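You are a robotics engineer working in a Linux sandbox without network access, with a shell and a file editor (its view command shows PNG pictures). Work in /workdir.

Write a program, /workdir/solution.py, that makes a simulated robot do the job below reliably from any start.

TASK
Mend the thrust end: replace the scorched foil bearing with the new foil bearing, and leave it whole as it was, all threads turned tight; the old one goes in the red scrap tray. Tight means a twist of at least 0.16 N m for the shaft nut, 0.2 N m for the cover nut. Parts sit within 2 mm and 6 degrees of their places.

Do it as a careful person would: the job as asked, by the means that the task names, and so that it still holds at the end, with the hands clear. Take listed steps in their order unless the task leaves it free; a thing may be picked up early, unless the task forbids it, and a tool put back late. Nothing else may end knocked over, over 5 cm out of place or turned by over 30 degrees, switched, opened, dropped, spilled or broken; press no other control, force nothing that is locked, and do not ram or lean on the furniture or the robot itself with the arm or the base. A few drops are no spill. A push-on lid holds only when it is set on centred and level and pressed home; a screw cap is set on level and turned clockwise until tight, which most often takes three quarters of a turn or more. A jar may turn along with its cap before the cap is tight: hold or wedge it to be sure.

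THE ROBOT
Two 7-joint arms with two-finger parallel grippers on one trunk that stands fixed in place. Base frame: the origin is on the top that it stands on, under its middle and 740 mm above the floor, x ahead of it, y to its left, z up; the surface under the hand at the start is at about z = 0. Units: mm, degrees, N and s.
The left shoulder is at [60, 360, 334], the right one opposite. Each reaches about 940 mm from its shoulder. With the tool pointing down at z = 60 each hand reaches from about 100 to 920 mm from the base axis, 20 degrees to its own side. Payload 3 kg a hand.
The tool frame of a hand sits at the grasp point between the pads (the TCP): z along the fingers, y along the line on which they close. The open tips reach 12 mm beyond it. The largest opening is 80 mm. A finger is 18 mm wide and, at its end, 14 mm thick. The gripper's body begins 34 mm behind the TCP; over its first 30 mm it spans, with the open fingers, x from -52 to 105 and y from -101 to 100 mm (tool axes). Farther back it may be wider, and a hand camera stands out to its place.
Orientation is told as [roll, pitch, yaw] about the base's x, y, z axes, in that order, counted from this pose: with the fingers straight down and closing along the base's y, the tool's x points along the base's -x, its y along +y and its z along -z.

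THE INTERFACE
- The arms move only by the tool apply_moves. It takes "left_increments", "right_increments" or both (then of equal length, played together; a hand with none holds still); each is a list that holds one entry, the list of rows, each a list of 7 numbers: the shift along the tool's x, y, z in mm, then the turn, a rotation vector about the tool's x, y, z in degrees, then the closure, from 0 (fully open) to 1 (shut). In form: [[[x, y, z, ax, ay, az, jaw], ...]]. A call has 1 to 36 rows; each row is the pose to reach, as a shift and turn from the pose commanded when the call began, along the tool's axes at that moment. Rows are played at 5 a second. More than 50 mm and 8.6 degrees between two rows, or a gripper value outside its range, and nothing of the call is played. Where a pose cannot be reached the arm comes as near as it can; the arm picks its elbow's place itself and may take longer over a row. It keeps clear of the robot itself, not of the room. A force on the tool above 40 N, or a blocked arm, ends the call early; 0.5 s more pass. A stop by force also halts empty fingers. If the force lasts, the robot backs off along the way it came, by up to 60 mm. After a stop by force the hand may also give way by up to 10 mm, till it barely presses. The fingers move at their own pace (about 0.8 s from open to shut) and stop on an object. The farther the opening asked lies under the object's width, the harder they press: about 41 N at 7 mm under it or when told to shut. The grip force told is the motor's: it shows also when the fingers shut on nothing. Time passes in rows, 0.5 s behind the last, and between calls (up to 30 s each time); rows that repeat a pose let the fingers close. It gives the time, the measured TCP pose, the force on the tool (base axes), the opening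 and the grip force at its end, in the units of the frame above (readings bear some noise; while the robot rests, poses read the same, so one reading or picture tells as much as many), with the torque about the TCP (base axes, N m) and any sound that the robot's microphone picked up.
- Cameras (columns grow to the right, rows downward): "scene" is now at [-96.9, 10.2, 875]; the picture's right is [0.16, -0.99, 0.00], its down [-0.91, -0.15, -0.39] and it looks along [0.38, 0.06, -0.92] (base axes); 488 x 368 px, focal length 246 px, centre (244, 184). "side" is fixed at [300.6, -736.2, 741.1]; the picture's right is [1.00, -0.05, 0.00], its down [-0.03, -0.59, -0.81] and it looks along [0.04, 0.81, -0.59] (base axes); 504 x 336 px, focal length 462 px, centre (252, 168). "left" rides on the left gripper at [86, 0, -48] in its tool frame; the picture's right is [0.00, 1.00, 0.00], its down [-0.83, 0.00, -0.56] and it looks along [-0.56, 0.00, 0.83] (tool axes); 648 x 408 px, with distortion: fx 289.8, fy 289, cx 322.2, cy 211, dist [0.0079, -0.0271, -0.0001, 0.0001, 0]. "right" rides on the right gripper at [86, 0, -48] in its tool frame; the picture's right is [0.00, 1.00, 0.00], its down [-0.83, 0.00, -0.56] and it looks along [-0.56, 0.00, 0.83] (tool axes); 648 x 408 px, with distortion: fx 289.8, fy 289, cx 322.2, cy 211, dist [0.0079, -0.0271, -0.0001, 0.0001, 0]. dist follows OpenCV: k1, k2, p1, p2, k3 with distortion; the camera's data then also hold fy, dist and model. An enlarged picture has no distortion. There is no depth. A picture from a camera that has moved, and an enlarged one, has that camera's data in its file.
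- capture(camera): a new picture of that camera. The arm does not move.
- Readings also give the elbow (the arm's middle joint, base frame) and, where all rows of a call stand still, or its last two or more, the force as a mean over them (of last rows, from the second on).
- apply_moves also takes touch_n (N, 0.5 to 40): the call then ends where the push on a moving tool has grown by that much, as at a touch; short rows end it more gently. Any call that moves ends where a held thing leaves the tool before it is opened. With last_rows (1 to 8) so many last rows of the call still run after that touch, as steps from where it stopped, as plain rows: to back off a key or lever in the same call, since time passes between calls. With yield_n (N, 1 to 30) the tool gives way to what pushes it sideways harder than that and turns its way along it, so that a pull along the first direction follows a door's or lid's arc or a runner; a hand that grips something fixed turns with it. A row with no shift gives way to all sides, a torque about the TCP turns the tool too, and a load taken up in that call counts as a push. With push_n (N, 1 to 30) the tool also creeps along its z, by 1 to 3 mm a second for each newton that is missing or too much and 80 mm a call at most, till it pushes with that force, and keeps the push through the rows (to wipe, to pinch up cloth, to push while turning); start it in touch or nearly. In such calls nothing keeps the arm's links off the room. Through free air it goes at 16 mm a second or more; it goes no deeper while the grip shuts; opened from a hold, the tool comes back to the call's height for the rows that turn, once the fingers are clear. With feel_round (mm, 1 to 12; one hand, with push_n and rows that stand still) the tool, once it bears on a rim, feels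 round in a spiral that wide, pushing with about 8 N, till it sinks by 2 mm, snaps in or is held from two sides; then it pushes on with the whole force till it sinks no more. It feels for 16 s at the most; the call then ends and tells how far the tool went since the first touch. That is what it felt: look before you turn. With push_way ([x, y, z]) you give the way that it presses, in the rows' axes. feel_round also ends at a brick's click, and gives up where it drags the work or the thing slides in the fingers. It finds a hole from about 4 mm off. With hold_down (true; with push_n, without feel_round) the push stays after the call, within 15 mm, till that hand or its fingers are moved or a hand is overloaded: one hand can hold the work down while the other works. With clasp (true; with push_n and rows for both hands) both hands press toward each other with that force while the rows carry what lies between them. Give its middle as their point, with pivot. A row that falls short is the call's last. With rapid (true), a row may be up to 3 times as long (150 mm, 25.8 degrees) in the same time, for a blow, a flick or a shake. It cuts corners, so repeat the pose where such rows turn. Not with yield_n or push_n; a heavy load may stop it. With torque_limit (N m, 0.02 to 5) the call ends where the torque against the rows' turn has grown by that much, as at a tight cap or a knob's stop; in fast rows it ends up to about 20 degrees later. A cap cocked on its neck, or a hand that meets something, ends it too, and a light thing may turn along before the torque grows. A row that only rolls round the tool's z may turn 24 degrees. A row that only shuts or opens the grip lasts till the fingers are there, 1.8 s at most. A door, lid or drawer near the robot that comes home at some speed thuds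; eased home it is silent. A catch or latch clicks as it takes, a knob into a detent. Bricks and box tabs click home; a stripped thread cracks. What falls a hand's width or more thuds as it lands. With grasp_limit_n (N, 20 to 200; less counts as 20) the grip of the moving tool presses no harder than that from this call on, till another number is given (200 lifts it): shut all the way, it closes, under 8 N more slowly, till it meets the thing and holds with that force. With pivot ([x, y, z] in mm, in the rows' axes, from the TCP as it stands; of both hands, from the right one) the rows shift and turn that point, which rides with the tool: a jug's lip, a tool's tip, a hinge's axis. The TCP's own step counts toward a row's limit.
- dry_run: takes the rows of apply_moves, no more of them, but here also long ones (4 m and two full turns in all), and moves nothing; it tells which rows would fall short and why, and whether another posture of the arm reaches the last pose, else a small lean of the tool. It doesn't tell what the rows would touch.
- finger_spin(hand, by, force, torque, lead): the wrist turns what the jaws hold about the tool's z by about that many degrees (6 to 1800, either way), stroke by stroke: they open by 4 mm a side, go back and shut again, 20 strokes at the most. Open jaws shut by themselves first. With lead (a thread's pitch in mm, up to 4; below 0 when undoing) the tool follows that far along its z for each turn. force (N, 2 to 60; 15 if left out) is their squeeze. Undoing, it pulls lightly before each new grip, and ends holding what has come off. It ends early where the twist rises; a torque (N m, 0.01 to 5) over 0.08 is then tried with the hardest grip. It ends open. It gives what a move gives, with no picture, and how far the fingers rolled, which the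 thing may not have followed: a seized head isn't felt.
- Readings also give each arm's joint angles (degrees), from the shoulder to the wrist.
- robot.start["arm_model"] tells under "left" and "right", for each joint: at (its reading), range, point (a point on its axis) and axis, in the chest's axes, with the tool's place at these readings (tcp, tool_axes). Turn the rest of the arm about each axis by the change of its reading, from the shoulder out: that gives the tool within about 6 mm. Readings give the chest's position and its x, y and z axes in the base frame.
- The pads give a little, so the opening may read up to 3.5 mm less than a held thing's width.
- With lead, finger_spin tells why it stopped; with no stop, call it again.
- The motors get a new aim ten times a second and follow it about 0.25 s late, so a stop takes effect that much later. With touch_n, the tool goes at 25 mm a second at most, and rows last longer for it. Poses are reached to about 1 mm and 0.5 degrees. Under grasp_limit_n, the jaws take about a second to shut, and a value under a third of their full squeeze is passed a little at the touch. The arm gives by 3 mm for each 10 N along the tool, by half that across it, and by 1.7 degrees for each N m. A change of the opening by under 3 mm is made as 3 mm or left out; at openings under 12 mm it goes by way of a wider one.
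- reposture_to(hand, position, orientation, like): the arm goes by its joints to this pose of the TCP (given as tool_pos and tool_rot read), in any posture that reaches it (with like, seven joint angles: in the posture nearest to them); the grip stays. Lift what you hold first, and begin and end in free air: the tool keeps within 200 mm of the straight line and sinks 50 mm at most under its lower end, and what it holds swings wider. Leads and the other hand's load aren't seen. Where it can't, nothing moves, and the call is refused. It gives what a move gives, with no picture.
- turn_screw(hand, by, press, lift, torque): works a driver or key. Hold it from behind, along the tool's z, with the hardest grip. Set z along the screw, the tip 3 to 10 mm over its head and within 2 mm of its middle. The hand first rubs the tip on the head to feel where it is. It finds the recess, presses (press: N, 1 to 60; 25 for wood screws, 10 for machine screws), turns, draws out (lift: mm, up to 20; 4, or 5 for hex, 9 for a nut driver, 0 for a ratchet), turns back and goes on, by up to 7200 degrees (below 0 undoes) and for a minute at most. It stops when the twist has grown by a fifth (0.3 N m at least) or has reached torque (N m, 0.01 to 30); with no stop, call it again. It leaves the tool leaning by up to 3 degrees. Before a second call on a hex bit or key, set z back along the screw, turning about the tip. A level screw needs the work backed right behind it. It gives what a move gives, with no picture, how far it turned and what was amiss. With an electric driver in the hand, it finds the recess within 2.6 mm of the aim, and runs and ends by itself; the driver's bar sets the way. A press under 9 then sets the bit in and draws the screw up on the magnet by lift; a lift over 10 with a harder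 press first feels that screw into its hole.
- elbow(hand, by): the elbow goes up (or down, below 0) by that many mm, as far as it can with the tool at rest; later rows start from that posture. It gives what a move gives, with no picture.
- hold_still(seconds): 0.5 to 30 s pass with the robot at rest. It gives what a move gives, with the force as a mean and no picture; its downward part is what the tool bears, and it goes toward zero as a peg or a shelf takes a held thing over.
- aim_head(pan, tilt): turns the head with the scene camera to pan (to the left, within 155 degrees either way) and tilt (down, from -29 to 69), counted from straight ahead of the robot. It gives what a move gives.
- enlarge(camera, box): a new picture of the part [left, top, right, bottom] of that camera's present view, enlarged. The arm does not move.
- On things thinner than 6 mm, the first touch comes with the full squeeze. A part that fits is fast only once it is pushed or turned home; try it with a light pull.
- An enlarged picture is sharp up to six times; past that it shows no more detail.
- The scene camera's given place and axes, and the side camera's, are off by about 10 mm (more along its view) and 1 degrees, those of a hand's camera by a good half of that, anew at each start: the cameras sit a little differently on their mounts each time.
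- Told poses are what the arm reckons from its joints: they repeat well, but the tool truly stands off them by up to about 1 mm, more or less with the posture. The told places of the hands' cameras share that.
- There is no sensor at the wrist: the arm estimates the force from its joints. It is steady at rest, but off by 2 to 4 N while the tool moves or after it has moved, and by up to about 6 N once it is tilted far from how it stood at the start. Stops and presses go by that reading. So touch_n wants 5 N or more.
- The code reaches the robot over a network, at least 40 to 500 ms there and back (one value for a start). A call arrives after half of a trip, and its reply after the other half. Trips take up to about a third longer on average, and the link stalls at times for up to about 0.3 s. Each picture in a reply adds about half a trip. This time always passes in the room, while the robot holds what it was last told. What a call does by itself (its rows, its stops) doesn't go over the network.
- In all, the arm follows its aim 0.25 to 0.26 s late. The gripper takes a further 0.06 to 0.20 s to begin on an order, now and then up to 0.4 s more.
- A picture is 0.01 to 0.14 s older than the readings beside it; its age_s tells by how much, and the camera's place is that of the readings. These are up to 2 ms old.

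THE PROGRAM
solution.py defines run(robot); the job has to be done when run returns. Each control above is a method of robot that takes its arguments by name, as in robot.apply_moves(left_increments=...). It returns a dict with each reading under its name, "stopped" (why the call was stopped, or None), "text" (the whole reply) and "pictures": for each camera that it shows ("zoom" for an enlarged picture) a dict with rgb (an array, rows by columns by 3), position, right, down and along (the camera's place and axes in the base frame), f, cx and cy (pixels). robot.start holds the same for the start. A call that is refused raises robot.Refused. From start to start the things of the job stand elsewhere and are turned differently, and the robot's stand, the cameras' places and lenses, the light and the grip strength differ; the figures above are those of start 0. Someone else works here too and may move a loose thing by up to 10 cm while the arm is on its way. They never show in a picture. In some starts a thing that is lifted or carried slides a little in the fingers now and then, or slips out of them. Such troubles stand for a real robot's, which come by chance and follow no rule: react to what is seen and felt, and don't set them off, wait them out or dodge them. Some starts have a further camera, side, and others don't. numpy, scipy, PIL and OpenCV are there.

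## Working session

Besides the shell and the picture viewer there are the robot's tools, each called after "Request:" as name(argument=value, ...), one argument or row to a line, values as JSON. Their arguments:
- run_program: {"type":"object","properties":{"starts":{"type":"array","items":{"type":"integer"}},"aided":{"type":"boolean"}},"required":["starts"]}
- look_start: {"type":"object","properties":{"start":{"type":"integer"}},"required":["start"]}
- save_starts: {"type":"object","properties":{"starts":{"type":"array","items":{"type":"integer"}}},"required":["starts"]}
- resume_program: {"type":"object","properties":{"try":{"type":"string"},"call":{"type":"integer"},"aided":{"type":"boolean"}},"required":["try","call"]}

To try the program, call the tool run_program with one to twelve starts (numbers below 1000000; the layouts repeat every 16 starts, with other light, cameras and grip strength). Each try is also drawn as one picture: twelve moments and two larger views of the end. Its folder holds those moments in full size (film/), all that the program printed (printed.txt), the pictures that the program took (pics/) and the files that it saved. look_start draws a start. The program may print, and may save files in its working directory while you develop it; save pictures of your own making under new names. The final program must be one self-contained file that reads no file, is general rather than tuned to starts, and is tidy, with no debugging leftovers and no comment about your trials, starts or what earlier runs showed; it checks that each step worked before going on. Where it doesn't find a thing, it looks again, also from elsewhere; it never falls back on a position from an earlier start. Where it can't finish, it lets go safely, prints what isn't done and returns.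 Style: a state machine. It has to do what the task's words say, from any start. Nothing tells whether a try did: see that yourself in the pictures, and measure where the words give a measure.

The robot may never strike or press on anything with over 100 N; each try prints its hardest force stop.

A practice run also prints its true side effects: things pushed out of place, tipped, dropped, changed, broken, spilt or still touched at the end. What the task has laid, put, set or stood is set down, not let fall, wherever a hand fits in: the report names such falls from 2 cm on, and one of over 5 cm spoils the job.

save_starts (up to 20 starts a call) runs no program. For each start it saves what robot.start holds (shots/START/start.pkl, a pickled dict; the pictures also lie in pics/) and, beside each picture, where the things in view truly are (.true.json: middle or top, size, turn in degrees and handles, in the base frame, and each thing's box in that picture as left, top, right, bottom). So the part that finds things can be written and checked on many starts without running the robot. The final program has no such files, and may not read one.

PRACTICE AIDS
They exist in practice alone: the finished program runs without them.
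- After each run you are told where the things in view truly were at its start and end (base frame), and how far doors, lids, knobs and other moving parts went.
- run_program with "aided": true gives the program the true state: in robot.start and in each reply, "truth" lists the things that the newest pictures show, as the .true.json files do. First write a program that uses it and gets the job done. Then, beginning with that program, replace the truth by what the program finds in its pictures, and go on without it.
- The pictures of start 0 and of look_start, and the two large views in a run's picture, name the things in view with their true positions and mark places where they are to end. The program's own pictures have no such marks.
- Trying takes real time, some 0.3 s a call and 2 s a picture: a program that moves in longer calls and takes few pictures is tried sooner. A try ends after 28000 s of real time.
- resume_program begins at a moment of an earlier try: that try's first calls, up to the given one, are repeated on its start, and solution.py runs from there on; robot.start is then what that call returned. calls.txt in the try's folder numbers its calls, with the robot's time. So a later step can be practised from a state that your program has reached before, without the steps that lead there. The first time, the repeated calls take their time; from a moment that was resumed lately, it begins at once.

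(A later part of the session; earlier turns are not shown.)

```bash
cd /workdir; cat dev/src/00_head.py dev/src/10_view.py; cat dev/src/20_shapes.py
```

```text
"""Mend the thrust end: swap the scorched foil bearing for the new one and build the end up again.

Units are mm, degrees and N, in the robot's base frame. A tool pose is the vector
[x, y, z, yaw, lean about x, lean about y]; its yaw is not wrapped, so it follows the wrist's range.
"""
from collections import Counter
from enum import Enum, auto
from itertools import islice, product
from typing import NamedTuple

import cv2
import numpy as np
from scipy.optimize import least_squares
from scipy.spatial.transform import Rotation

UP = np.array([0.0, 0.0, 1.0])
TOOL_DOWN = np.diag([-1.0, 1.0, -1.0])
NO_MOUNT = np.zeros(6)


def turn(vector):
    """Matrix of a rotation vector in degrees."""
    return Rotation.from_rotvec(vector, degrees=True).as_matrix()


def heading(vector):
    return np.degrees(np.arctan2(vector[1], vector[0]))


def slant(axis):
    """Angle between a unit vector and the vertical."""
    return np.degrees(np.arccos(np.clip(axis[..., 2], -1, 1)))


def direction(angle):
    angle = np.radians(angle)
    return np.stack([np.cos(angle), np.sin(angle), np.zeros_like(angle)], -1)


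def gap(a, b):
    """Level distance between two places."""
    return np.linalg.norm(np.asarray(a)[..., :2] - np.asarray(b)[..., :2], axis=-1)


def lattice(*axes):
    return np.stack(np.meshgrid(*axes, indexing="ij"), -1).reshape(-1, len(axes))


def disc(radius):
    """Round kernel; the radius is in cells."""
    return cv2.getStructuringElement(cv2.MORPH_ELLIPSE, (2 * int(round(radius)) + 1,) * 2)


class Frame:
    """Where a thing is: the middle of its foot, and its axes."""

    def __init__(self, place, axes=np.eye(3)):
        self.place, self.axes = np.array(place, float), np.array(axes, float)

    def __matmul__(self, other):
        return Frame(self.outward(other.place), self.axes @ other.axes)

    def turned(self, angle):
        return Frame(self.place, self.axes @ turn(angle * UP))

    def inverse(self):
        return Frame(-self.place @ self.axes, self.axes.T)

    def outward(self, points):
        return np.asarray(points, float) @ self.axes.T + self.place

    def inward(self, points):
        return (np.asarray(points, float) - self.place) @ self.axes

    @property
    def yaw(self):
        return heading(self.axes[:, 0])

    @property
    def tilt(self):
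        return slant(self.axes[:, 2])


# ------------------------------------------------------------------ pictures

class View:
    """A picture and its camera. `mount` corrects the told camera pose (mm and degrees, camera axes)."""

    def __init__(self, picture, mount=NO_MOUNT, pose=None, opening=0.0):
        self.picture, self.pose, self.opening = picture, pose, opening
        self.tool = None if pose is None else Frame(pose[:3], tool_axes(pose))
        self.rgb = picture["rgb"]
        told = Rotation.from_matrix(np.column_stack([picture[k] for k in ("right", "down", "along")]))
        self.camera = Frame(picture["position"], told.as_matrix()) @ Frame(mount[:3], turn(mount[3:]))
        self.focal = np.array([picture["f"], picture.get("fy", picture["f"])])
        self.centre = np.array([picture["cx"], picture["cy"]]) - 0.5
        self.k1, self.k2 = picture.get("dist", (0.0, 0.0))[:2]
        self.size = np.array(self.rgb.shape[1::-1])
        self._edges = {}

    def remounted(self, mount):
        return View(self.picture, mount, self.pose, self.opening)

    def project(self, points):
        local = self.camera.inward(points)
        flat = local[..., :2] / np.maximum(local[..., 2:], 1e-3)
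        r2 = np.minimum(flat[..., :1] ** 2 + flat[..., 1:] ** 2, 2.0)
        return flat * (1 + r2 * (self.k1 + r2 * self.k2)) * self.focal + self.centre

    def shows(self, points, border=3):
        pixels = self.project(points)
        return ((pixels >= border) & (pixels <= self.size - 1 - border)).all(-1)

    def pixel_size(self, point):
        return max(self.camera.inward(point)[2], 1.0) / self.focal[0]

    def sample(self, image, points):
        """Values of an image of this view's size at a two-way array of points; zero outside it."""
        pixels = np.clip(self.project(points), -9, 9999).astype(np.float32)
        return cv2.remap(image, pixels[..., 0], pixels[..., 1], cv2.INTER_LINEAR)

    def covered(self, clouds):
        """Mask of the pixels that lie within the outline of any of these point clouds."""
        mask = np.zeros(self.rgb.shape[:2], np.float32)
        for cloud in clouds:
            if self.shows(cloud).any():
                cv2.fillConvexPoly(mask, cv2.convexHull(self.project(cloud).astype(np.int32)), 1.0)
        return mask

    def fingers(self):
        """Point clouds round the two fingers."""
        return [self.tool.outward(lattice([-11, 11], side * (self.opening / 2 + np.array([0, 24])), [-25, -5, 13]))
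                for side in (-1, 1)]

    def tones(self, blur):
        return cv2.GaussianBlur(np.log(self.rgb.astype(np.float32) + 12), (0, 0), blur)

    def edges(self, blur):
        """Structure tensor (xx, xy, yy) of the colour gradient, scaled to the height of a step."""
        if blur not in self._edges:
            gx, gy = (cv2.Sobel(self.tones(blur), cv2.CV_32F, d, 1 - d, scale=0.31 * blur) for d in (1, 0))
            self._edges[blur] = np.dstack([(a * b).mean(-1) for a, b in ((gx, gx), (gx, gy), (gy, gy))])
        return self._edges[blur]

    def changes(self, earlier):
        """How surely each pixel differs from an earlier view from the same pose; what may be shade counts less."""
        lens = np.array([[self.focal[0], 0, self.centre[0]], [0, self.focal[1], self.centre[1]], [0, 0, 1]])
        warp = lens @ self.camera.axes.T @ earlier.camera.axes @ np.linalg.inv(lens)
        now = self.tones(1.0)
        then = cv2.warpPerspective(earlier.tones(1.0), warp, tuple(self.size), borderMode=cv2.BORDER_REPLICATE)
        then += np.median(now - then, (0, 1))
        excess = np.maximum(now - cv2.dilate(then, disc(1)), cv2.erode(then, disc(1)) - now).max(-1)
        shade = ((now - then).max(-1) < 0) & ((now - then).min(-1) > -0.7) & (np.ptp(now - then, axis=-1) < 0.15)
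        return np.clip((excess - 0.1) / 0.15, 0, 1) * np.where(shade, 0.4, 1).astype(np.float32)

    def colours(self):
        """Masks of the colours that matter, judged against the brown top in the same wide picture."""
        tones = self.tones(0.7)
        warm, pink, light = tones[..., 0] - tones[..., 2], tones[..., 0] - tones[..., 1], tones.mean(-1)
        brown = (warm > 0.25) & (pink > 0.3 * warm) & (pink < 0.75 * warm)
        if brown.mean() > 0.02:
            warm, pink, light = (c - np.median(c[brown]) for c in (warm, pink, light))
        else:
            warm, pink, light = warm - 0.5, pink - 0.24, light - np.median(light)
        rose = pink - 0.48 * warm
        tensor = self.edges(1.5)
        smooth = tensor[..., 0] + tensor[..., 2] < 0.15 ** 2
        masks = {
            "top": smooth & (abs(warm) < 0.25) & (abs(rose) < 0.07) & (light > -0.7),
            "red": (rose > 0.14) & (warm > 0.1),
            "green": (rose < -0.13) & (warm < -0.25),
            "blue": (warm < -0.9) & (rose > -0.17),
            "dark": (warm < -0.15) & (warm > -0.95) & (light < -0.25),
            "pale": (abs(warm + 0.5) < 0.3) & (abs(rose) < 0.11) & (light > 0),
        }
        return {name: mask.astype(np.float32) for name, mask in masks.items()}


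# ------------------------------------------------------------------ shapes, and fitting them to pictures

def arc(radius, z, x=0.0, y=0.0, start=0.0, end=360.0):
    count = max(int((end - start) / 360 * (28 + 2.5 * radius)), 3)
    return radius * direction(np.linspace(start, end, count)) + [x, y, z]


def rounded(corners, z):
    """Closed outline around a ring of (x, y, radius) circles, in steps of about 2 mm."""
    rim = np.vstack([arc(r, z, x, y) for x, y, r in corners])
    rim = rim[cv2.convexHull(rim[:, :2].astype(np.float32), returnPoints=False)[:, 0]]
    rim = np.vstack([rim, rim[:1]])
    along = np.r_[0, np.cumsum(np.linalg.norm(np.diff(rim, axis=0), axis=1))]
    steps = np.linspace(0, along[-1], int(along[-1] / 2))
    return np.column_stack([np.interp(steps, along, c) for c in rim.T])


def rims(profile):
    return [arc(r, z) for r, z in profile]


class Shape:
    """A turned body, given by its (radius, height) profile and the lines that show on it.

    tipping: the tilt from which it still falls back upright; tilts: how else it may come to rest;
    paint: (colour, inner radius, outer radius, height) of the rings by which it is spotted.
    """
    CELL = 0.1
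    is_round = True

    def __init__(self, profile, lines, tipping, tilts, paint=()):
        self.profile, self.tipping, self.tilts, self.paint = np.array(profile, float), tipping, (0, *tilts), paint
        self.points = np.vstack([(line[1:] + line[:-1]) / 2 for line in lines])
        self.tangents = np.vstack([np.diff(line, axis=0) for line in lines])
        self.radius, self.height = gap(self.points, (0, 0)).max(), self.points[:, 2].max()
        self.middle = self.height / 2 * UP
        section = np.zeros((int(self.height / self.CELL) + 9, int(self.radius / self.CELL) + 9), np.uint8)
        cv2.fillPoly(section, [np.round(self.profile / self.CELL).astype(np.int32) + [0, 4]], 1)
        self.section = cv2.erode(section, disc(2)) > 0
        grid = lattice(*[np.arange(-self.radius, self.radius, 4)] * 2, np.arange(1, self.height, 4))
        self.solid = np.vstack([self.points[::2], grid[self.contains(grid)]])

    def grown(self, scale):
        return (self.points - self.middle) * scale + self.middle

    def unrest(self, tilts):
        """The cost of letting go at these tilts: best nearly upright, else near a low tilt at which it rests."""
        tumbled = 40 + (self.tilts[1:] + 2 * abs(tilts[..., None] - self.tilts[1:])).min(-1)
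        return np.where(tilts < self.tipping, 30 * tilts / self.tipping, tumbled)

    def postures(self, place, tilts):
        """The frames in which the shape may lie on a place, at each of these tilts."""
        frames = []
        for tilt in tilts:
            level = tilt in (0, 180)
            yaws = [0] if level and self.is_round else range(0, 180 if level else 360, 20)
            for yaw, roll in lattice(yaws, [0] if level or self.is_round else [-20, 0, 20]):
                axes = turn(yaw * UP) @ turn([tilt, 0, 0]) @ turn(roll * UP)
                frames.append(Frame(place - axes @ self.middle * [1, 1, 0] - (self.points @ axes[2]).min() * UP, axes))
        return frames

    def contains(self, points):
        row = np.clip(points[..., 2] / self.CELL + 4.5, 0, self.section.shape[0] - 1).astype(int)
        column = np.minimum(gap(points, (0, 0)) / self.CELL + 0.5, self.section.shape[1] - 1).astype(int)
        return self.section[row, column]

    def outline(self, frame, view):
        """The edge points that the view shows apart from each other, and their normals in the picture."""
        eye = frame.inward(view.camera.place)
        points, tangents = [self.points], [self.tangents]
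        for (r, z0), (r1, z1) in zip(self.profile[:-1], self.profile[1:]):
            if r == r1 and z0 - z1 > 3 and gap(eye, (0, 0)) > 1.5 * r:
                heights = np.arange(z1 + 0.5, z0, max(1.0, (z0 - z1) / 16))[:, None] * UP
                for side in (-1, 1):
                    points.append(r * direction(heading(eye) + side * np.degrees(np.arccos(r / gap(eye, (0, 0))))) + heights)
                    tangents.append(np.tile(UP, (len(heights), 1)))
        points, tangents = np.vstack(points), np.vstack(tangents)
        sight = (eye - points) / np.linalg.norm(eye - points, axis=1, keepdims=True)
        rays = points[:, None] + sight[:, None] * np.geomspace(0.5, 70, 60)[:, None]
        seen = ~self.contains(rays).any(1) & view.shows(frame.outward(points))
        if view.tool is not None:
            x, y, z = np.moveaxis(view.tool.inward(frame.outward(rays)), -1, 0)
            seen &= ~((abs(x) < 9.5) & (abs(y) > view.opening / 2 - 0.3) & (z < 12.5)
                      & (abs(y) < view.opening / 2 + 15)).any(1)
        points, tangents = frame.outward(points[seen]), tangents[seen] @ frame.axes.T
        cells = np.round(view.project(points) * view.pixel_size(frame.place) / 0.7) @ [1, 4096]
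        apart = np.sort(np.unique(cells, return_index=True)[1])
        points, tangents = points[apart], tangents[apart]
        along = view.project(points + 0.02 * tangents) - view.project(points)
        along /= np.linalg.norm(along, axis=1, keepdims=True) + 1e-12
        return points, np.column_stack([-along[:, 1], along[:, 0]])


FAIR_MATCH, GOOD_MATCH, SURE_MATCH = 0.2, 0.3, 0.38
PROPPED_HANDICAP = 0.04     # by how much a free fit has to beat one of a thing at rest on the level
STUD_OFFSET = 53.0
STUD_TOP, SHAFT_TOP, HOUSING_TOP, HOUSING_RADIUS, BORE_RADIUS = 146.2, 116.8, 70.0, 66.0, 22.0
PLATE_HALF, PLATE_TOP, FLANGE_TOP, FIXTURE_TOP = 85.0, 8.0, 128.0, 152.0


def thumb_nut(bore):
    profile = [(bore + 1, 0), (bore, 1), (bore, 14), (bore + 1, 15),
               (12, 15), (13, 14), (13, 6), (12, 5), (8, 5), (8, 1), (7, 0)]
    return Shape(profile, rims(profile), 32, (50, 90, 180))


def foil_bearing(marks):
    profile = [(7.6, 0), (7.6, 30), (25, 30), (25, 16), (17.5, 16), (17.5, 0)]
    return Shape(profile, rims(profile) + [arc(r, 30) for r in marks], 35, (65, 90, 180), [("green", 12, 23, 30)])


def thrust_runner():
    profile = [(8.3, 0), (7.3, 1), (7.3, 19), (8.3, 20), (11, 20), (12, 19), (12, 6), (26, 6), (27, 5), (27, 1), (26, 0)]
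    return Shape(profile, rims(profile), 67, (135, 180))


class Cover(Shape):
    """A cup, mouth down, under a flange with two ears and a knob."""
    is_round = False

    def __init__(self):
        knob, mouth = [(11.5, 80), (12.9, 78.5), (12.9, 58)], [(33.5, 0), (29.7, 0)]
        flange = [line for z in (52, 58) for line in (
            rounded([(-STUD_OFFSET, 0, 13), (0, 0, 35), (STUD_OFFSET, 0, 13)], z),
            arc(3.5, z, -STUD_OFFSET), arc(3.5, z, STUD_OFFSET))]
        super().__init__([(0, 80), *knob, (33.5, 58), (33.5, 52), *mouth, (29.7, 52), (0, 52)],
                         rims(knob + mouth) + flange, 28, (88, 135, 180), [("dark", 0, 10, 80), ("blue", 22, 32, 58)])

    def contains(self, points):
        x, y, z = np.moveaxis(abs(points - 55 * UP), -1, 0)
        along = np.clip(x - 0.456 * y, 0, STUD_OFFSET)
        in_flange = (z < 2.8) & (np.hypot(x - along, y) < 34.7 - 22 * along / STUD_OFFSET)
        return super().contains(points) | in_flange & (np.hypot(x - STUD_OFFSET, y) > 3.8)


COVER, RUNNER, COVER_NUT, SHAFT_NUT = Cover(), thrust_runner(), thumb_nut(3.3), thumb_nut(4.3)
OLD_BEARING, NEW_BEARING = foil_bearing((10.9, 14.8, 18.1, 21.1, 24.0)), foil_bearing((10.9, 24.0))


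def match(view, points, normals, pivot, moves, blur):
    """How well the outline lies on edges after each of the moves (shift and small turn about pivot)."""
    if len(points) < 20:
        return np.zeros(len(moves))
    turns = Rotation.from_rotvec(moves[:, 3:], degrees=True).as_matrix()
    moved = (points - pivot) @ turns.transpose(0, 2, 1) + (pivot + moves[:, :3])[:, None]
    xx, xy, yy = np.moveaxis(view.sample(view.edges(blur), moved), -1, 0)
    nx, ny = normals.T.astype(np.float32)
    across = np.maximum(xx * nx * nx + 2 * xy * nx * ny + yy * ny * ny, 0)
    strength = np.sqrt(across) - np.sqrt(np.maximum(xx + yy - across, 0))
    return np.sqrt(np.clip(strength, 0, 0.8)).mean(1)


def fit(views, shape, guesses, span, axes=np.eye(3)):
    """Best frame of the shape near any of the guesses, and how well it matches (0 to 0.9).

    span: how far to search along and about `axes`, in mm and degrees (10 at most); zero holds that freedom.
    """
    span = np.array(span, float)
    per_mm = np.r_[1, 1, 1, [np.degrees(1 / shape.radius)] * 3]
    random = np.random.default_rng(0)

    def rank(frame, outlines, moves, width, stride):
        """The best frame and its match, and the moves in order of merit, with edges blurred to `width` mm."""
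        pivot = frame.outward(shape.height * UP)
        in_base = np.hstack([moves[:, :3] @ axes.T, moves[:, 3:] @ axes.T])
        scores = np.zeros(len(moves))
        for view, (points, normals) in zip(views, outlines):
            blur = float(np.clip(1.4 ** np.round(np.log(width / view.pixel_size(pivot)) / np.log(1.4)), 1, 8))
            for k in range(0, len(moves), 2000):
                scores[k:k + 2000] += match(view, points[::stride], normals[::stride], pivot, in_base[k:k + 2000], blur)
        order = np.argsort(-scores)
        shift, spin = in_base[order[0], :3], turn(in_base[order[0], 3:])
        best = Frame(pivot + shift + spin @ (frame.place - pivot), spin @ frame.axes)
        return best, scores[order[0]] / len(views), moves[order]

    def refine(frame):
        for width in (0.4 * step, 0.12):
            outlines = [shape.outline(frame, view) for view in views]
            mean, spread = np.zeros(6), np.diag((per_mm * 2 * width * (span > 0)) ** 2)
            for _ in range(9):
                moves = np.vstack([mean, random.multivariate_normal(mean, spread, 40 * np.count_nonzero(span) + 1)])
                best, score, moves = rank(frame, outlines, moves * (span > 0), width, 2 if width > 0.12 else 1)
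                elite = moves[:len(moves) // 6 + 1]
                spread = 0.3 * spread + 0.7 * (elite - mean).T @ (elite - mean) / len(elite)
                mean = elite.mean(0)
            frame = best
        return frame, score

    step = 0.7
    while np.prod(2 * np.floor(span / per_mm / step) + 1) > 9000 / len(guesses) ** 0.4:
        step *= 1.15
    grid = lattice(*[np.arange(-n, n + 1) for n in np.floor(span / per_mm / step)]) * per_mm * step
    rough = [rank(guess, [shape.outline(guess, view) for view in views], grid, 0.6 * step, 3)[:2] for guess in guesses]
    return best_of(refine(frame) for frame, _ in sorted(rough, key=lambda found: -found[1])[:6])


def fit_lying(views, shape, places, span):
    """Best frame of a shape that has fallen within `span` of the places (the lowest first), and its match."""
    resting = [frame for place in places for frame in shape.postures(place, shape.tilts)]
    frame, score = fit(views, shape, resting, [span, span, 0, 0, 0, 10])
    propped = [fit(views, shape, [frame], [4, 4, 3, 10, 10, 10 * (not shape.is_round)])]
    if FAIR_MATCH < propped[0][1] < SURE_MATCH + PROPPED_HANDICAP:
        place = at_height(frame.outward(shape.middle), places[0][2] + 4)
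        propped.append(fit(views, shape, shape.postures(place, range(10, 180, 20)), [12, 12, 8, 10, 10, 10]))
    rivals = [(other, merit - PROPPED_HANDICAP) for other, merit in propped
              if other.place[2] > frame.place[2] or slant(other.axes[:, 2] @ frame.axes) > 6]
    return best_of([(frame, score), *rivals])


def best_of(fits):
    return max(fits, key=lambda found: found[1])


def calibrate(views, anchor, features, mount):
    """The camera's mount and the frame `anchor` that best explain the views, and the mean miss in mm.

    features: (shape, frame) of the things that are fixed in the anchor's frame.
    """
    def moved(change):
        return Frame(anchor.place + [*change[:2], 0], turn(change[2] * UP) @ anchor.axes)

    def misses(values):
        frame = moved(values[6:])
        off = [(view.remounted(values[:6]).project(frame.outward(top)) - pixel) * view.pixel_size(frame.outward(top))
               for view, top, pixel in sightings]
        return np.concatenate([*off, values * np.repeat([0.02, 0.15, 0.001], 3)])

    values = np.r_[mount, 0, 0, 0]
    for span in (22, 7, 2.5):
        sightings = []
        for view in (view.remounted(values[:6]) for view in views):
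            for shape, local in features:
                frame, top = moved(values[6:]) @ local, shape.height * UP
                if view.shows(frame.outward(top), 25):
                    frame, score = fit([view], shape, [frame], [span, span, 0, 0, 0, 0])
                    if score > FAIR_MATCH:
                        sightings.append((view, local.outward(top), view.project(frame.outward(top))))
        if len(sightings) < max(4, len(views) * len(features) / 2):
            return mount, anchor, np.inf
        values = least_squares(misses, values, loss="soft_l1", f_scale=0.3).x
    return values[:6], moved(values[6:]), abs(misses(values)[:-9]).mean()
```

```bash
cd /workdir; cat dev/ed.py; cat dev/t36.py; cat dev/shift.py; cat dev/tail.py; cat dev/lint.py
```

```text
def sub(f,old,new,count=1):
    p='/workdir/dev/src/'+f; s=open(p).read(); assert s.count(old)>=1,(f,old); assert count!=1 or s.count(old)==1,('ambiguous',old); open(p,'w').write(s.replace(old,new))
def between(f,a,b,new):
    p='/workdir/dev/src/'+f; s=open(p).read(); i=s.index(a); j=s.index(b,i+1); open(p,'w').write(s[:i]+new+s[j:])
J='60_job.py';R='50_room.py';A='40_arm.py';S='20_shapes.py';B='30_bench.py';V='10_view.py'
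exec(open('/workdir/dev/t15.py').read().split("if __name__")[0])
worst=[];best=[]
for d in sorted(glob.glob('/workdir/runs/03[34]_start*')):
    run=os.path.basename(d); j=mkjob(run); R=j.room; T=open(d+'/log.txt').read(); head,rest=T.split('== RECORD',1)
    if 'SEARCH' in head: continue
    views=runviews(run,[int(x) for x in re.findall(r'\n(\d+) capture',rest.split('\n==')[0])]); parts=[j.new]
    for p in (*j.nuts,j.cover):
        g=re.findall(r'fit \w+ \[(.*?)\] yaw (\S+)',head.split('== STOW '+p.name+' t')[-1].split('\n==')[0])[-1]
        p.frame=Frame(np.array(g[0].split(),float)).turned(float(g[1])); parts.append(p)
    tops=[v.colours()['top'] for v in views]
    val=lambda p,f: sorted(v.sample(t,f.outward(p.shape.solid)[None]).mean() for v,t in zip(views,tops))[-2]
    worst+=[(round(float(val(p,p.frame)),2),p.name[:5],run[9:]) for p in parts]
    for p in j.strip_order[3:5]: p.status=HOME
    best+=[round(float(val(p,Frame(next(R.free_spots(j.runner,[j.right]))))),2) for p in (j.cover,j.shaft_nut) if not [setattr(q,'status',LOOSE) for q in parts]==0]
print('present',sorted(worst)[::-1][:6]); print('absent',sorted(best)[:8])


# ---- development only: move the cover next to a target behind the planner's back
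MOST_STEPS = 600
_plan = Job.plan
def _shift(job, target, gaps):
    cover, keep, room = job.cover, job.part, job.room
    old = cover.frame; job.part = cover
    if gap(old.place, target) > 260: job.part = keep; _log("SHIFT too far"); return
    for _ in range(3):
        if cover.status != HELD: job.fetch()
    toward = heading(old.place - target); done = False
    for g, a in product(gaps, (0, 30, -30, 60, -60, 90, -90)):
        place = at_height(target, 0) + g * direction(toward + a)
        if gap(place, old.place) < 30 or not room.bare[cell_of(place)]: continue
        poses, _ = job.layings(cover, place, [0])
        pose = room.choose(job.arm, poses, 0.3 * abs((poses[:, 3] - old.yaw + 90) % 180 - 90), 42, tries=4)
        if pose is not None: done = True; break
    if not done: pose = room.choose(job.arm, job.layings(cover, old.place, [0])[0], 0, 42)
    job.lower_and_let_go(cover, pose, 42); job.hover(pose, 60)
    _log("!! SHIFTED", old.place, "->", cover.frame.place, "target", target, "yaw", round(cover.frame.yaw))
    cover.frame, job.part = old, keep
def _pl(job):
    state = _plan(job); part = job.part
    if job.cover.status == LOOSE and LOOSE in job.records and job.cover.frame.tilt < 3 and job.arm.load is None:
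        key = (state, part.name)
        if key in job.shifts:
            job.shifts.remove(key)
            if state is State.FETCH: _shift(job, part.frame.place, [part.shape.radius + g for g in (52, 65, 80, 95)])
            else: _shift(job, next(job.room.free_spots(part, [job.right])), job.rng.permutation([20, 50, 80]))
    return state
Job.plan = _pl
def _init(job, robot):
    job.rng = np.random.default_rng(int(abs(robot.start["right_tool_pos"][0] * 77 + robot.start["left_tool_pos"][1] * 13)))
    a = [(State.UNSCREW, "shaft nut"), (State.LIFT_OFF, "runner")][job.rng.integers(2)]
    b = [(State.FETCH, "shaft nut"), (State.FETCH, "runner")][int(job.rng.random() < .3)]
    job.shifts = [a, b] * ("truth" in robot.start); _log("PLANNED", job.shifts)
_HOOKS.append(_init)
_CAP = 2300


# ---- development only: logging
import pickle as _pickle, re as _re, time as _time, traceback as _tb
np.set_printoptions(precision=2, suppress=True, linewidth=200)
_LOG = open("log.txt", "w"); _T = {}
def _log(*a):
    print(*a, file=_LOG, flush=True)
class _Proxy:
    def __init__(s, robot):
        s._r = robot; s.start = robot.start; s.Refused = robot.Refused; s.n = 0; s.t = 0; s.job = None; s.seen = []
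        for t in robot.start.get("truth", []): _log("T0", t)
    def __getattr__(s, name):
        f = getattr(s._r, name)
        def call(**k):
            s.n += 1
            try: r = f(**k)
            except s.Refused as e:
                _log(s.n, name, "REFUSED", str(e)[:200]); raise
            h = "left" if "left_increments" in k or k.get("camera") == "left" else "right"
            opts = {a: b for a, b in k.items() if "increments" not in a}
            rows = k.get(h + "_increments", [[]])[0]
            if name == "dry_run":
                _log(s.n, "dry", h[0], len(rows), "ok" if "every row" in r["text"] else r["text"][:200].replace("\n", " "))
            elif h + "_tool_pos" in r and name in ("apply_moves", "hold_still", "reposture_to"):
                s.t = r["time_s"]
                ex = [l[:170] for l in r["text"].split("\n") if not _re.match(r"(time_s|left_|right_|chest|head pan|left joints|right joints|stops so far)", l)]
                _log(s.n, f"t={s.t}", h[0], f"n={len(rows)}", opts or "", "p", r[h + "_tool_pos"], r[h + "_tool_rot"], "F", r[h + "_contact_force"], "Tz", r[h + "_ft_torque"][2], "w", r[h + "_gripper_width"], "g", r[h + "_grip_force"], ex or "", "q", [round(v) for v in r[h + "_joint angles"]])
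            else:
                _log(s.n, name, opts)
                part = s.job.part; s.seen = r.get("truth", []) + [t for t in s.seen if t["name"] not in [u["name"] for u in r.get("truth", [])]]
                for t in r.get("truth", []):
                    if t["name"] in _T and not any(k in t["name"] for k in ("nut", "bearing", "runner", "cover")) and t.get("centre") and (np.abs(np.subtract(t["centre"], _T[t["name"]]["centre"])).max() > 1.5):
                        _log("!! MOVED", t["name"], _T[t["name"]]["centre"], t["centre"])
                    _T[t["name"]] = t
                    if part and (part.name.split()[-1] in t["name"] and part.name.split()[-2:][0] in t["name"]):
                        _log("      truth", t["name"], t.get("centre"), t.get("foot_top_z"), "yaw", t["yaw"], "tilt", t.get("tilt"))
            return r
        return call
_NAMES = {id(v): k for k, v in list(globals().items()) if isinstance(v, Shape)}
_fit = fit
def fit(views, shape, guesses, span, axes=np.eye(3)):
    t = _time.process_time(); f, sc = _fit(views, shape, guesses, span, axes)
    _log("      fit", _NAMES[id(shape)], f.place, f"yaw {f.yaw:.1f} tilt {f.tilt:.1f} score {sc:.2f} moved", (f.place - guesses[0].place) @ axes, f"g{len(guesses)} {_time.process_time() - t:.1f}s", "span", list(span))
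    return f, sc
_calibrate = calibrate
def calibrate(*a):
    m, f, miss = _calibrate(*a); _log("   CAL", m, f.place, f"{f.yaw:.2f} miss {miss:.2f}"); return m, f, miss
_move = Arm.move
def _mv(s, *g):
    _move(s, *g); _log("      err", s.pose - g[-1], "aim", s.aim - g[-1])
Arm.move = _mv
_step = Job.step
def _st(s, state):
    if state is not State.PLAN: _log("==", state.name, s.part.name if s.part else "", "t", s.robot.t, "real", round(_time.time() - s.t0))
    if s.robot.t > _CAP and state is State.PLAN:
        print("TIME CAP"); state = State.GIVE_UP
    return _step(s, state)
Job.step = _st
_print = print
def print(*a, **k):
    _print(*a, **k)
    if "file" not in k: _log("!!", *a)
_peaks = peaks
def peaks(scores, spacing, count):
    r = _peaks(scores, spacing, count); _log("      peaks", *(f"({p[0]:.0f},{p[1]:.0f})={v:.2f}" for p, v in r)); return r
def _truth(s, part, mid):
    word = {"scorched bearing": "scorched", "new bearing": "new foil"}.get(part.name, part.name.replace("right ", "").replace("left ", ""))
    ts = [t for t in s.robot.seen if word in t["name"] and (word != "cover" or "nut" not in t["name"])]
    return min(ts, key=lambda t: gap(t["centre"], mid)) if ts else None
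_search = Job.search
def _se(s):
    r = _search(s); part = s.part
    mid = part.frame.outward(part.shape.middle); t = _truth(s, part, mid)
    _log(f"LIES {part.name.split()[0][:5]}({mid[0]:.0f},{mid[1]:.0f},{mid[2]:.0f})t{part.frame.tilt:.0f}" + ("P" if part.status in ON_POST else "") + ("?" if t is None else "" if np.linalg.norm(t["centre"] - mid) < 3.5 and abs(t["tilt"] - part.frame.tilt) < 8 else f"WRONG{t['centre']}t{t['tilt']}"))
    return r
Job.search = _se
_examine = Job.examine
def _ex(s, part, place):
    _log("   examine", place); f, sc = _examine(s, part, place); mid = f.outward(part.shape.middle); t = _truth(s, part, mid)
    _log(f"   EXAM {part.name.split()[-1]} {sc:.2f}", "true" if t is not None and np.linalg.norm(t["centre"] - mid) < 5 else "false", mid, round(f.tilt)); return f, sc
Job.examine = _ex
_grasp = Job.grasp_pose
def _gp(s, part, nudge):
    t = _time.process_time(); p = _grasp(s, part, nudge); _log("   GRASP", s.arm.name, nudge, p, tuple(part.grip), f"{_time.process_time() - t:.1f}s"); return p
Job.grasp_pose = _gp
_HOOKS = []; _CAP = 2200
def run(robot):
    p = _Proxy(robot); job = p.job = Job(p); job.t0 = _time.time()
    for hook in _HOOKS: hook(job, robot)
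    try: job.run()
    except Exception:
        print(_tb.format_exc()[-900:])
    _print("t", p.t, "real", round(_time.time() - job.t0), "calls", p.n)
    _pickle.dump(dict(bare=job.room.bare, unknown=job.room.unknown.astype(np.int16), mount=job.right.mount, frames={k: (f.place, f.axes) for k, f in dict(fixture=job.room.fixture, tray=job.room.tray, easel=job.room.easel).items() if f}), open("room.pkl", "wb"))
import ast,sys,builtins,re
s=open('/workdir/solution.py').read(); t=ast.parse(s)
defined=set(dir(builtins)); attrs=set(); used=set(); usedattr=set()
for n in ast.walk(t):
    if isinstance(n,(ast.FunctionDef,ast.ClassDef)): defined.add(n.name); attrs.add(n.name)
    elif isinstance(n,ast.Name): (used if isinstance(n.ctx,ast.Load) else defined).add(n.id)
    elif isinstance(n,ast.arg): defined.add(n.arg)
    elif isinstance(n,ast.alias): defined.add((n.asname or n.name).split('.')[0])
    elif isinstance(n,ast.ExceptHandler) and n.name: defined.add(n.name)
    elif isinstance(n,ast.Attribute):
        if isinstance(n.ctx,ast.Store): attrs.add(n.attr)
        elif not (isinstance(n.value,ast.Name) and n.value.id in('np','cv2','Rotation','State')): usedattr.add(n.attr)
print('undefined',used-defined); print('unused',defined-used-set(dir(builtins))-usedattr); print('attrs unknown',sorted(usedattr-attrs)); print('attrs unused',attrs-usedattr-used)
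print('long',[i+1 for i,l in enumerate(s.split('\n')) if len(l)>125])
```

```bash
cd /workdir; cat dev/src/30_bench.py dev/src/40_arm.py
```

```text
# ------------------------------------------------------------------ the bench top

CELL = 2.5
BENCH_LOW, BENCH_HIGH = np.array([-60.0, -700.0]), np.array([780.0, 700.0])
BENCH_SHAPE = tuple(((BENCH_HIGH - BENCH_LOW) / CELL).astype(int))
CELLS = np.dstack([BENCH_LOW + CELL * np.dstack(np.indices(BENCH_SHAPE)), np.zeros(BENCH_SHAPE)])
TALLEST = 300.0
MARGINS, LINK_MARGIN = (1, 3, 6, 10, 15, 22, 30), 15
TRAY_HALF, TRAY_RIM, TRAY_FLOOR = np.array([65.0, 60.0]), 35.0, 4.0
EASEL_HALF, EASEL_LEAN, EASEL_TOP = np.array([96.5, 210.0]), 134.0, 265.0


def cell_of(points):
    index = np.round((np.asarray(points)[..., :2] - BENCH_LOW) / CELL).astype(int)
    return np.clip(index[..., 0], 0, BENCH_SHAPE[0] - 1), np.clip(index[..., 1], 0, BENCH_SHAPE[1] - 1)


def ring_mean(image, inner, outer):
    reach = int(outer / CELL)
    radii = CELL * np.hypot(*(np.indices((2 * reach + 1,) * 2) - reach))
    kernel = ((radii >= inner) & (radii <= outer)).astype(np.float32)
    return cv2.filter2D(image, -1, kernel / kernel.sum(), borderType=cv2.BORDER_CONSTANT)


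def peaks(scores, spacing, count):
    """The cells with the highest scores in any view, ranked by all views together, and those scores."""
    best, votes = np.max(scores, 0), sum(cv2.dilate(score.astype(np.float32), disc(5)) for score in scores)
    found = []
    for _ in range(count):
        near = best * (gap(CELLS, CELLS.reshape(-1, 3)[votes.argmax()]) < 25) * (votes > 0)
        if near.max() > 0.2:
            found.append((CELLS.reshape(-1, 3)[near.argmax()], near.max()))
            votes[gap(CELLS, found[-1][0]) < spacing] = 0
    return found


def spot(views, shape, level=0.0):
    """Likely places of a shape that stands upright at a level, by its colours and the bare top round it."""
    scores, inner = [], 1.5 * PLATE_HALF if level else shape.radius + 12
    for view in views:
        colours = view.colours()
        score = 0.4 + 0.6 * np.minimum(ring_mean(view.sample(colours["top"], CELLS), inner, inner + 20) / 0.35, 1)
        for colour, *radii, z in shape.paint:
            score *= ring_mean(view.sample(colours[colour], CELLS + (level + z) * UP), *radii)
        scores.append(score)
    return [place + level * UP for place, _ in peaks(scores, 2 * shape.radius + 15, 4)]


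def tray_points(margin):
    return lattice(*(np.linspace(-half, half, 6) for half in TRAY_HALF + margin), [1, TRAY_RIM - 1])


def easel_points(margin):
    """The leaflet on its easel: a card that leans back over a flat foot."""
    (x, y), (up, across) = EASEL_HALF + margin, lattice(np.linspace(0, 1, 9), np.linspace(-1, 1, 11)).T
    card = np.column_stack([up * (EASEL_LEAN + 2 * margin) - x, across * y, up * EASEL_TOP])
    return np.vstack([card, lattice(np.linspace(-x, x, 6), np.linspace(-y, y, 8), [2])])


def lay_over(views, masks, solid, low, high):
    """The level frame, with (x, y, yaw) from low to high, in which a solid best fills the masks, and how well."""
    points = np.vstack([solid(-4), solid(4)])
    weights = np.repeat([2, -1.2], len(points) // 2) / len(points)
    best, spans = np.add(high, low) / 2, np.subtract(high, low) / 2
    for step in (28, 8, 4, 1.5):
        steps = np.array([step, step, np.degrees(step / gap(points, (0, 0)).max())])
        tries = best + lattice(*[np.arange(-n, n + 1) for n in np.round(spans / steps)]) * steps
        clouds = points @ turn(tries[:, 2:] * UP).transpose(0, 2, 1) + (tries * [1, 1, 0])[:, None]
        scores = np.array([view.sample(mask, clouds) @ weights for view, mask in zip(views, masks)])
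        best, spans = tries[scores.sum(0).argmax()], 2.5 * steps
    return Frame(best * [1, 1, 0]).turned(best[2]), scores[:, scores.sum(0).argmax()]


def tray_in(views):
    """The red tray's frame as these views show it, or None."""
    masks = [view.colours()["red"] for view in views]
    fits = [lay_over(views, masks, tray_points, (*BENCH_LOW, yaw - 40), (*BENCH_HIGH, yaw + 40)) for yaw in (0, 90)]
    frame, scores = max(fits, key=lambda found: found[1].sum())
    return frame if scores.max() > 0.38 else None


def easel_in(views):
    """The frame of the leaflet's easel, which faces the robot, as these views show it, or None."""
    masks = [colours["pale"] - colours["top"] for colours in (view.colours() for view in views)]
    frame, scores = lay_over(views, masks, easel_points, (250, -500, -60), (BENCH_HIGH[0], 500, 60))
    return frame if np.median(scores) > 0.15 else None


def carve(views, known):
    """Where the top is bare, and how high unknown things may stand on it.

    Space is empty wherever some view looks through it at the bare top or at one of the `known` point clouds.
    """
    cells = CELLS[::2, ::2]
    levels = np.arange(0, TALLEST + 1, 15)
    bare = np.zeros(BENCH_SHAPE, bool)
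    empty = np.zeros((len(levels), *cells.shape[:2]), bool)
    for view in views:
        top = cv2.morphologyEx(view.colours()["top"], cv2.MORPH_OPEN, disc(4))
        bare |= view.sample(top, CELLS) > 0.5
        clear = cv2.dilate(np.maximum(top, view.covered(known)), disc(2))
        for k, z in enumerate(levels):
            empty[k] |= view.sample(clear, cells + z * UP) > 0.5
    empty[-1] = True
    heights = cv2.medianBlur(levels[empty.argmax(0)].astype(np.float32), 3)
    return bare, np.kron(heights, np.ones((2, 2), np.float32))


# ------------------------------------------------------------------ the arms

MOST_ROWS = 36
WIDEST = 80.0
ROLL_RANGE = 150.0
HAND_SPAN = 125.0                                   # round the grasp point, with some room to spare
PITCHES = np.arange(-30.0, 51, 10)                  # beyond these the hand's body meets the bench
FINGERTIPS = lattice([-9, 9], [0], [12])
WRIST_CENTRE = np.array([88.0, 0.0, 207.0])         # from the grasp point: toward the shoulder, aside, up the hand
WRIST_POINTS = np.array([(inward, aside * half, up) for aside in np.linspace(-1, 1, 9) for inward, half, up in (
    (0, 50, 152), (25, 90, 152), (50, 130, 152), (75, 130, 152), (100, 130, 152), (127, 130, 168), (143, 130, 207))])
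FOREARM_POINTS = np.array([(inward, aside, max(inward - 72, 0) / 2 - 55)
                           for inward, aside in lattice(np.arange(35, 215, 25), np.linspace(-130, 130, 9))])
PLAIN_POSTURE = [0, -20, 0, 125, 0, 75, 0]
PLAY = np.array([0.6, 0.6, 0.8, 0.4, 0.4, 0.4])     # how far the tool may rest from its aim


class Trouble(Exception):
    """A step did not work; the text says what was seen or felt."""


def pose_at(place, yaw, lean=(0, 0)):
    return np.array([*place, yaw, *lean], float)


def at_height(pose, z):
    return np.array([*pose[:2], z, *pose[3:]])


def tool_axes(poses):
    lean = np.concatenate([poses[..., 4:], np.zeros_like(poses[..., :1])], -1)
    return turn(lean) @ turn(poses[..., 3:4] * UP) @ TOOL_DOWN


def pose_of(tool, near_yaw):
    hinge = np.cross(tool.axes[:, 2], UP)
    sine = np.linalg.norm(hinge)
    lean = hinge / max(sine, 1e-12) * np.degrees(np.arctan2(sine, -tool.axes[2, 2]))
    yaw = heading((turn(-lean) @ tool.axes @ TOOL_DOWN)[:, 0])
    return pose_at(tool.place, yaw + 360 * np.round((near_yaw - yaw) / 360), lean[:2])


def hand_points(opening):
    """Points on the fingers, palm, camera and flange, in tool axes."""
    finger = [(x, side * (opening / 2 + y), z) for x in (-9, 0, 9) for side in (-1, 1)
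              for y, z in ((0, 12), (7, 12), (14, 12), (20, -10), (27, -25))]
    length = np.linspace(-101, 101, 35)
    flange = lattice(np.arange(-45, 46, 5.0), np.arange(-45, 46, 5.0), [-108])
    return np.vstack([finger, lattice(np.linspace(-23, 23, 9), length, [-34]), lattice([-29, 29], length, [-70]),
                      lattice(np.linspace(-53, -27, 6), np.linspace(-18, 18, 7), [-45]),
                      lattice(np.linspace(70, 108, 7), np.linspace(-14, 14, 5), [-50]),
                      lattice(np.linspace(27, 70, 8), [-4, 4], [-72]),
                      flange[(gap(flange, (0, 0)) < 48) & (abs(flange[:, 0]) > 25)],
                      *(arc(48, z)[::9] for z in (-150, -200, -250, -290))])


def hand_meets(pose, opening, solid):
    """Whether the open hand would brush a cloud of points on its way straight down to a pose."""
    x, y, z = np.moveaxis((solid - pose[:3] - np.arange(0, 61, 12)[:, None, None] * UP) @ tool_axes(pose), -1, 0)
    front = np.array([-np.inf, -45, -34, -72, -50, -np.inf])[np.digitize(x, (-56, -25, 25, 68, 110))]
    at_finger = (abs(x) < 10.5) & (abs(y) > opening / 2 - 1) & (abs(y) < opening / 2 + 27) & (z < 13.5)
    return (at_finger | (z < front + 2)).any()


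class Arm:
    """One arm with its hand and camera. `aim` is the pose last commanded, `pose` the one last measured."""

    def __init__(self, robot, name):
        start = robot.start
        self.robot, self.name, self.side = robot, name, 1 if name == "right" else -1
        model = start["arm_model"][name]
        self.shoulder = Frame(start["chest position"], np.transpose(start["chest axes"])).outward(model["point"][0])
        self.wrist_middle = np.mean(model["range"][6])
        self.read(start)
        self.aim, self.opening = self.pose.copy(), WIDEST
        self.first_tool, self.first_picture = self.tool, start["pictures"][name]
        self.mount, self.calibrated = NO_MOUNT, False
        self.load, self.parked = None, False
        rest = self.shoulder * [1, 1, 0] + 540 * direction(-105.0 * self.side) + 500 * UP
        self.rest = pose_at(rest, self.middle_yaw(rest))
        self.neutral = pose_at(at_height(self.shoulder, 420) + [450, 0, 0], 0)

    def read(self, reply):
        value = lambda key: np.array(reply[f"{self.name}_{key}"], float)
        axes = Rotation.from_euler("xyz", value("tool_rot"), degrees=True).as_matrix() @ TOOL_DOWN
        self.tool = Frame(value("tool_pos"), axes)
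        self.pose = pose_of(self.tool, self.azimuth(self.tool.place) - self.side * value("joint angles")[6])
        self.force, self.width, self.joints = value("contact_force"), value("gripper_width"), value("joint angles")

    def azimuth(self, place):
        return heading(np.asarray(place)[:2] - self.shoulder[:2])

    def middle_yaw(self, place):
        return self.azimuth(place) - self.side * self.wrist_middle

    def stances(self, place, pitches, phase=0.0, step=10):
        """Poses at a place for all yaws of the wrist, each pitched about the line on which the fingers close."""
        middle = phase + step * np.round((self.middle_yaw(place) - phase) / step)
        yaw, pitch = lattice(middle + np.arange(-ROLL_RANGE, ROLL_RANGE + 1, step), pitches).T
        return np.column_stack([np.tile(place, (len(yaw), 1)), yaw, pitch[:, None] * direction(yaw + 90)[:, :2]])

    def body(self, poses, opening, loaded=True):
        """For each of the poses: points of hand and load, points of wrist and forearm, and the wrist's centre."""
        points = hand_points(opening)
        if loaded and self.load is not None:
            points = np.vstack([points, self.load.in_hand.outward(self.load.shape.points[::3])])
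        axes = tool_axes(poses)
        hand = points @ axes.transpose(0, 2, 1) + poses[:, None, :3]
        up, back = -axes[:, :, 2], direction(heading((self.shoulder - poses[:, :3]).T))
        side = np.cross(up, back) / np.linalg.norm(np.cross(up, back), axis=1, keepdims=True)
        wrist_axes = np.stack([np.cross(side, up), side, up], 1)
        wrist, centre = poses[:, None, :3] + WRIST_POINTS @ wrist_axes, poses[:, :3] + WRIST_CENTRE @ wrist_axes
        forearm = centre[:, None] + FOREARM_POINTS @ np.stack([back, np.cross(UP, back), np.broadcast_to(UP, back.shape)], 1)
        return hand, np.concatenate([wrist, forearm], 1), centre

    def path(self, start, goals, step, angle):
        """Poses through the goals, swinging round the shoulder, at most `step` mm and `angle` degrees apart."""
        poses = []
        for goal in goals:
            a, b = (np.array([gap(p, self.shoulder), self.azimuth(p), *p[2:]]) for p in (start, goal))
            change = b - a
            length = np.linalg.norm([change[0], np.radians(change[1]) * max(a[0], b[0]), change[2]])
            count = int(np.ceil(max(length / step, (abs(change[3]) + np.hypot(*change[4:])) / angle, 1e-3)))
            for radius, azimuth, *rest in a + change * np.arange(1, count + 1)[:, None] / count:
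                poses.append(np.array([*(self.shoulder + radius * direction(azimuth))[:2], *rest]))
            start = goal
        return poses

    def rows(self, poses):
        base = Frame(self.aim[:3], tool_axes(self.aim))
        rows, last = [], np.zeros(3)
        for pose in poses:
            vector = Rotation.from_matrix(base.axes.T @ tool_axes(pose)).as_rotvec(degrees=True)
            axis = vector / max(np.linalg.norm(vector), 1e-9)
            last = vector + 360 * axis * np.round((last - vector) @ axis / 360)
            rows.append(np.round([*base.inward(pose[:3]), *last, 1 - self.opening / WIDEST], 4).tolist())
        return {f"{self.name}_increments": [rows]}

    def reaches(self, goals):
        for coarseness in (1, 1.5, 2.5, 4):
            poses = self.path(self.aim, goals, 50 * coarseness, 15 * coarseness)
            if len(poses) <= MOST_ROWS:
                break
        try:
            return "every row is in reach" in self.robot.dry_run(**self.rows(poses))["text"]
        except self.robot.Refused:
            return False

    def play(self, poses, **options):
        """Run through the poses. True if a touch, a push or a twist met something; any other stop is Trouble."""
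        for first in range(0, len(poses), MOST_ROWS):
            part = poses[first:first + MOST_ROWS]
            reply = self.robot.apply_moves(**self.rows(part), **options)
            self.read(reply)
            stop = reply["stopped"] or ("out of reach" if "out of reach" in reply["text"] else "")
            if stop and (not options or any(words in stop for words in ("left the tool", "out of reach", "blocked"))):
                self.aim = self.pose.copy()
                raise Trouble(stop.split("): ")[-1].split(";")[0].split(" (")[0])
            if stop or "push_n" in options:
                self.aim = at_height(part[-1], self.pose[2]) if "touch_n" in options else self.pose.copy()
                return True
            self.aim = part[-1].copy()
        return False

    def move(self, *goals):
        """Move through free air. Rows count from the aim, so its drift from the measured pose is taken out."""
        poses = self.path(self.aim, goals, 30 if self.load else 45, 8.2)
        self.play(poses + poses[-1:])
        drift = self.pose - self.aim
        self.aim += drift - 0.75 * np.clip(drift, -PLAY, PLAY)

    def slide_to(self, z, step=2.0):
        """Go straight up or down, `step` mm a row, whatever holds the tool back."""
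        poses = self.path(self.aim, [at_height(self.aim, z)], step, 8.2)
        self.play(poses + poses[-1:])

    def feel_down(self, z, step=1.4):
        """Go straight down to z, slowly. True if the tool met something first."""
        return self.play(self.path(self.aim, [at_height(self.aim, z)], step, 8.2), touch_n=8)

    def press_down(self, z, force, wiggle):
        """Go straight down to z, very slowly and rolling to and fro, unless that takes more than a force."""
        poses = self.path(self.aim, [at_height(self.aim, z)], 0.8, 8.2)
        poses += poses[-1:] * (-len(poses) % 4)
        self.play(np.array(poses) + np.outer(np.resize([1, 0, -1, 0], len(poses)), [0, 0, 0, wiggle, 0, 0]), touch_n=force)

    def set_opening(self, opening):
        self.opening = opening
        self.play([self.aim, self.aim])

    def roll(self, opening, yaw, z):
        """Bring the fingers to the opening, then roll the hand to the yaw and on to the height z."""
        self.opening = opening
        poses = self.path(self.aim, [pose_at((*self.aim[:2], z), yaw, self.aim[4:])], 1, 23.5)
        self.play([self.aim] + poses + poses[-1:])

    def meets_twist(self, twist):
        """Grip what is between the fingers, turn it slowly clockwise and let go. True if that took the twist (N m)."""
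        opening = self.opening
        self.set_opening(0)
        met = self.play(self.path(self.aim, [self.aim - [0, 0, 0, 30, 0, 0]], 1, 3), torque_limit=twist)
        self.set_opening(opening)
        return met

    @property
    def is_wound(self):
        """Whether the elbow or the wrist has wandered round to where it limits the reach."""
        return abs(self.joints[2]) > 55 or abs(self.joints[4]) > 95

    def unwind(self):
        """Swing the joints back to a plain elbow-up posture, with the hand at its `neutral` pose."""
        self.read(self.robot.reposture_to(hand=self.name, position=self.neutral[:3].tolist(), orientation=[0, 0, 0],
                                          like=PLAIN_POSTURE))
        self.aim = self.neutral.copy()

    def holds(self, part):
        return abs(self.width - part.grip.width) < 3.5

    @property
    def lens(self):
        """The hand's camera as it was with the tool at `first_tool`."""
        return View(self.first_picture, self.mount)

    def look(self, point=None, radius=None):
        """A view from the hand: whole, or enlarged to about `radius` mm round a point."""
        if point is None:
            reply = self.robot.capture(camera=self.name)
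        else:
            lens, point = self.lens, self.first_tool.outward(self.tool.inward(point))
            half = lens.size / 2 * np.clip(radius / lens.pixel_size(point) / (lens.size[1] / 2), 1 / 6, 1)
            middle = np.clip(lens.project(point), half, lens.size - half)
            reply = self.robot.enlarge(camera=self.name, box=[int(v) for v in (*(middle - half), *(middle + half))])
        return View(reply["pictures"][self.name if point is None else "zoom"], self.mount, self.pose, self.width)
```

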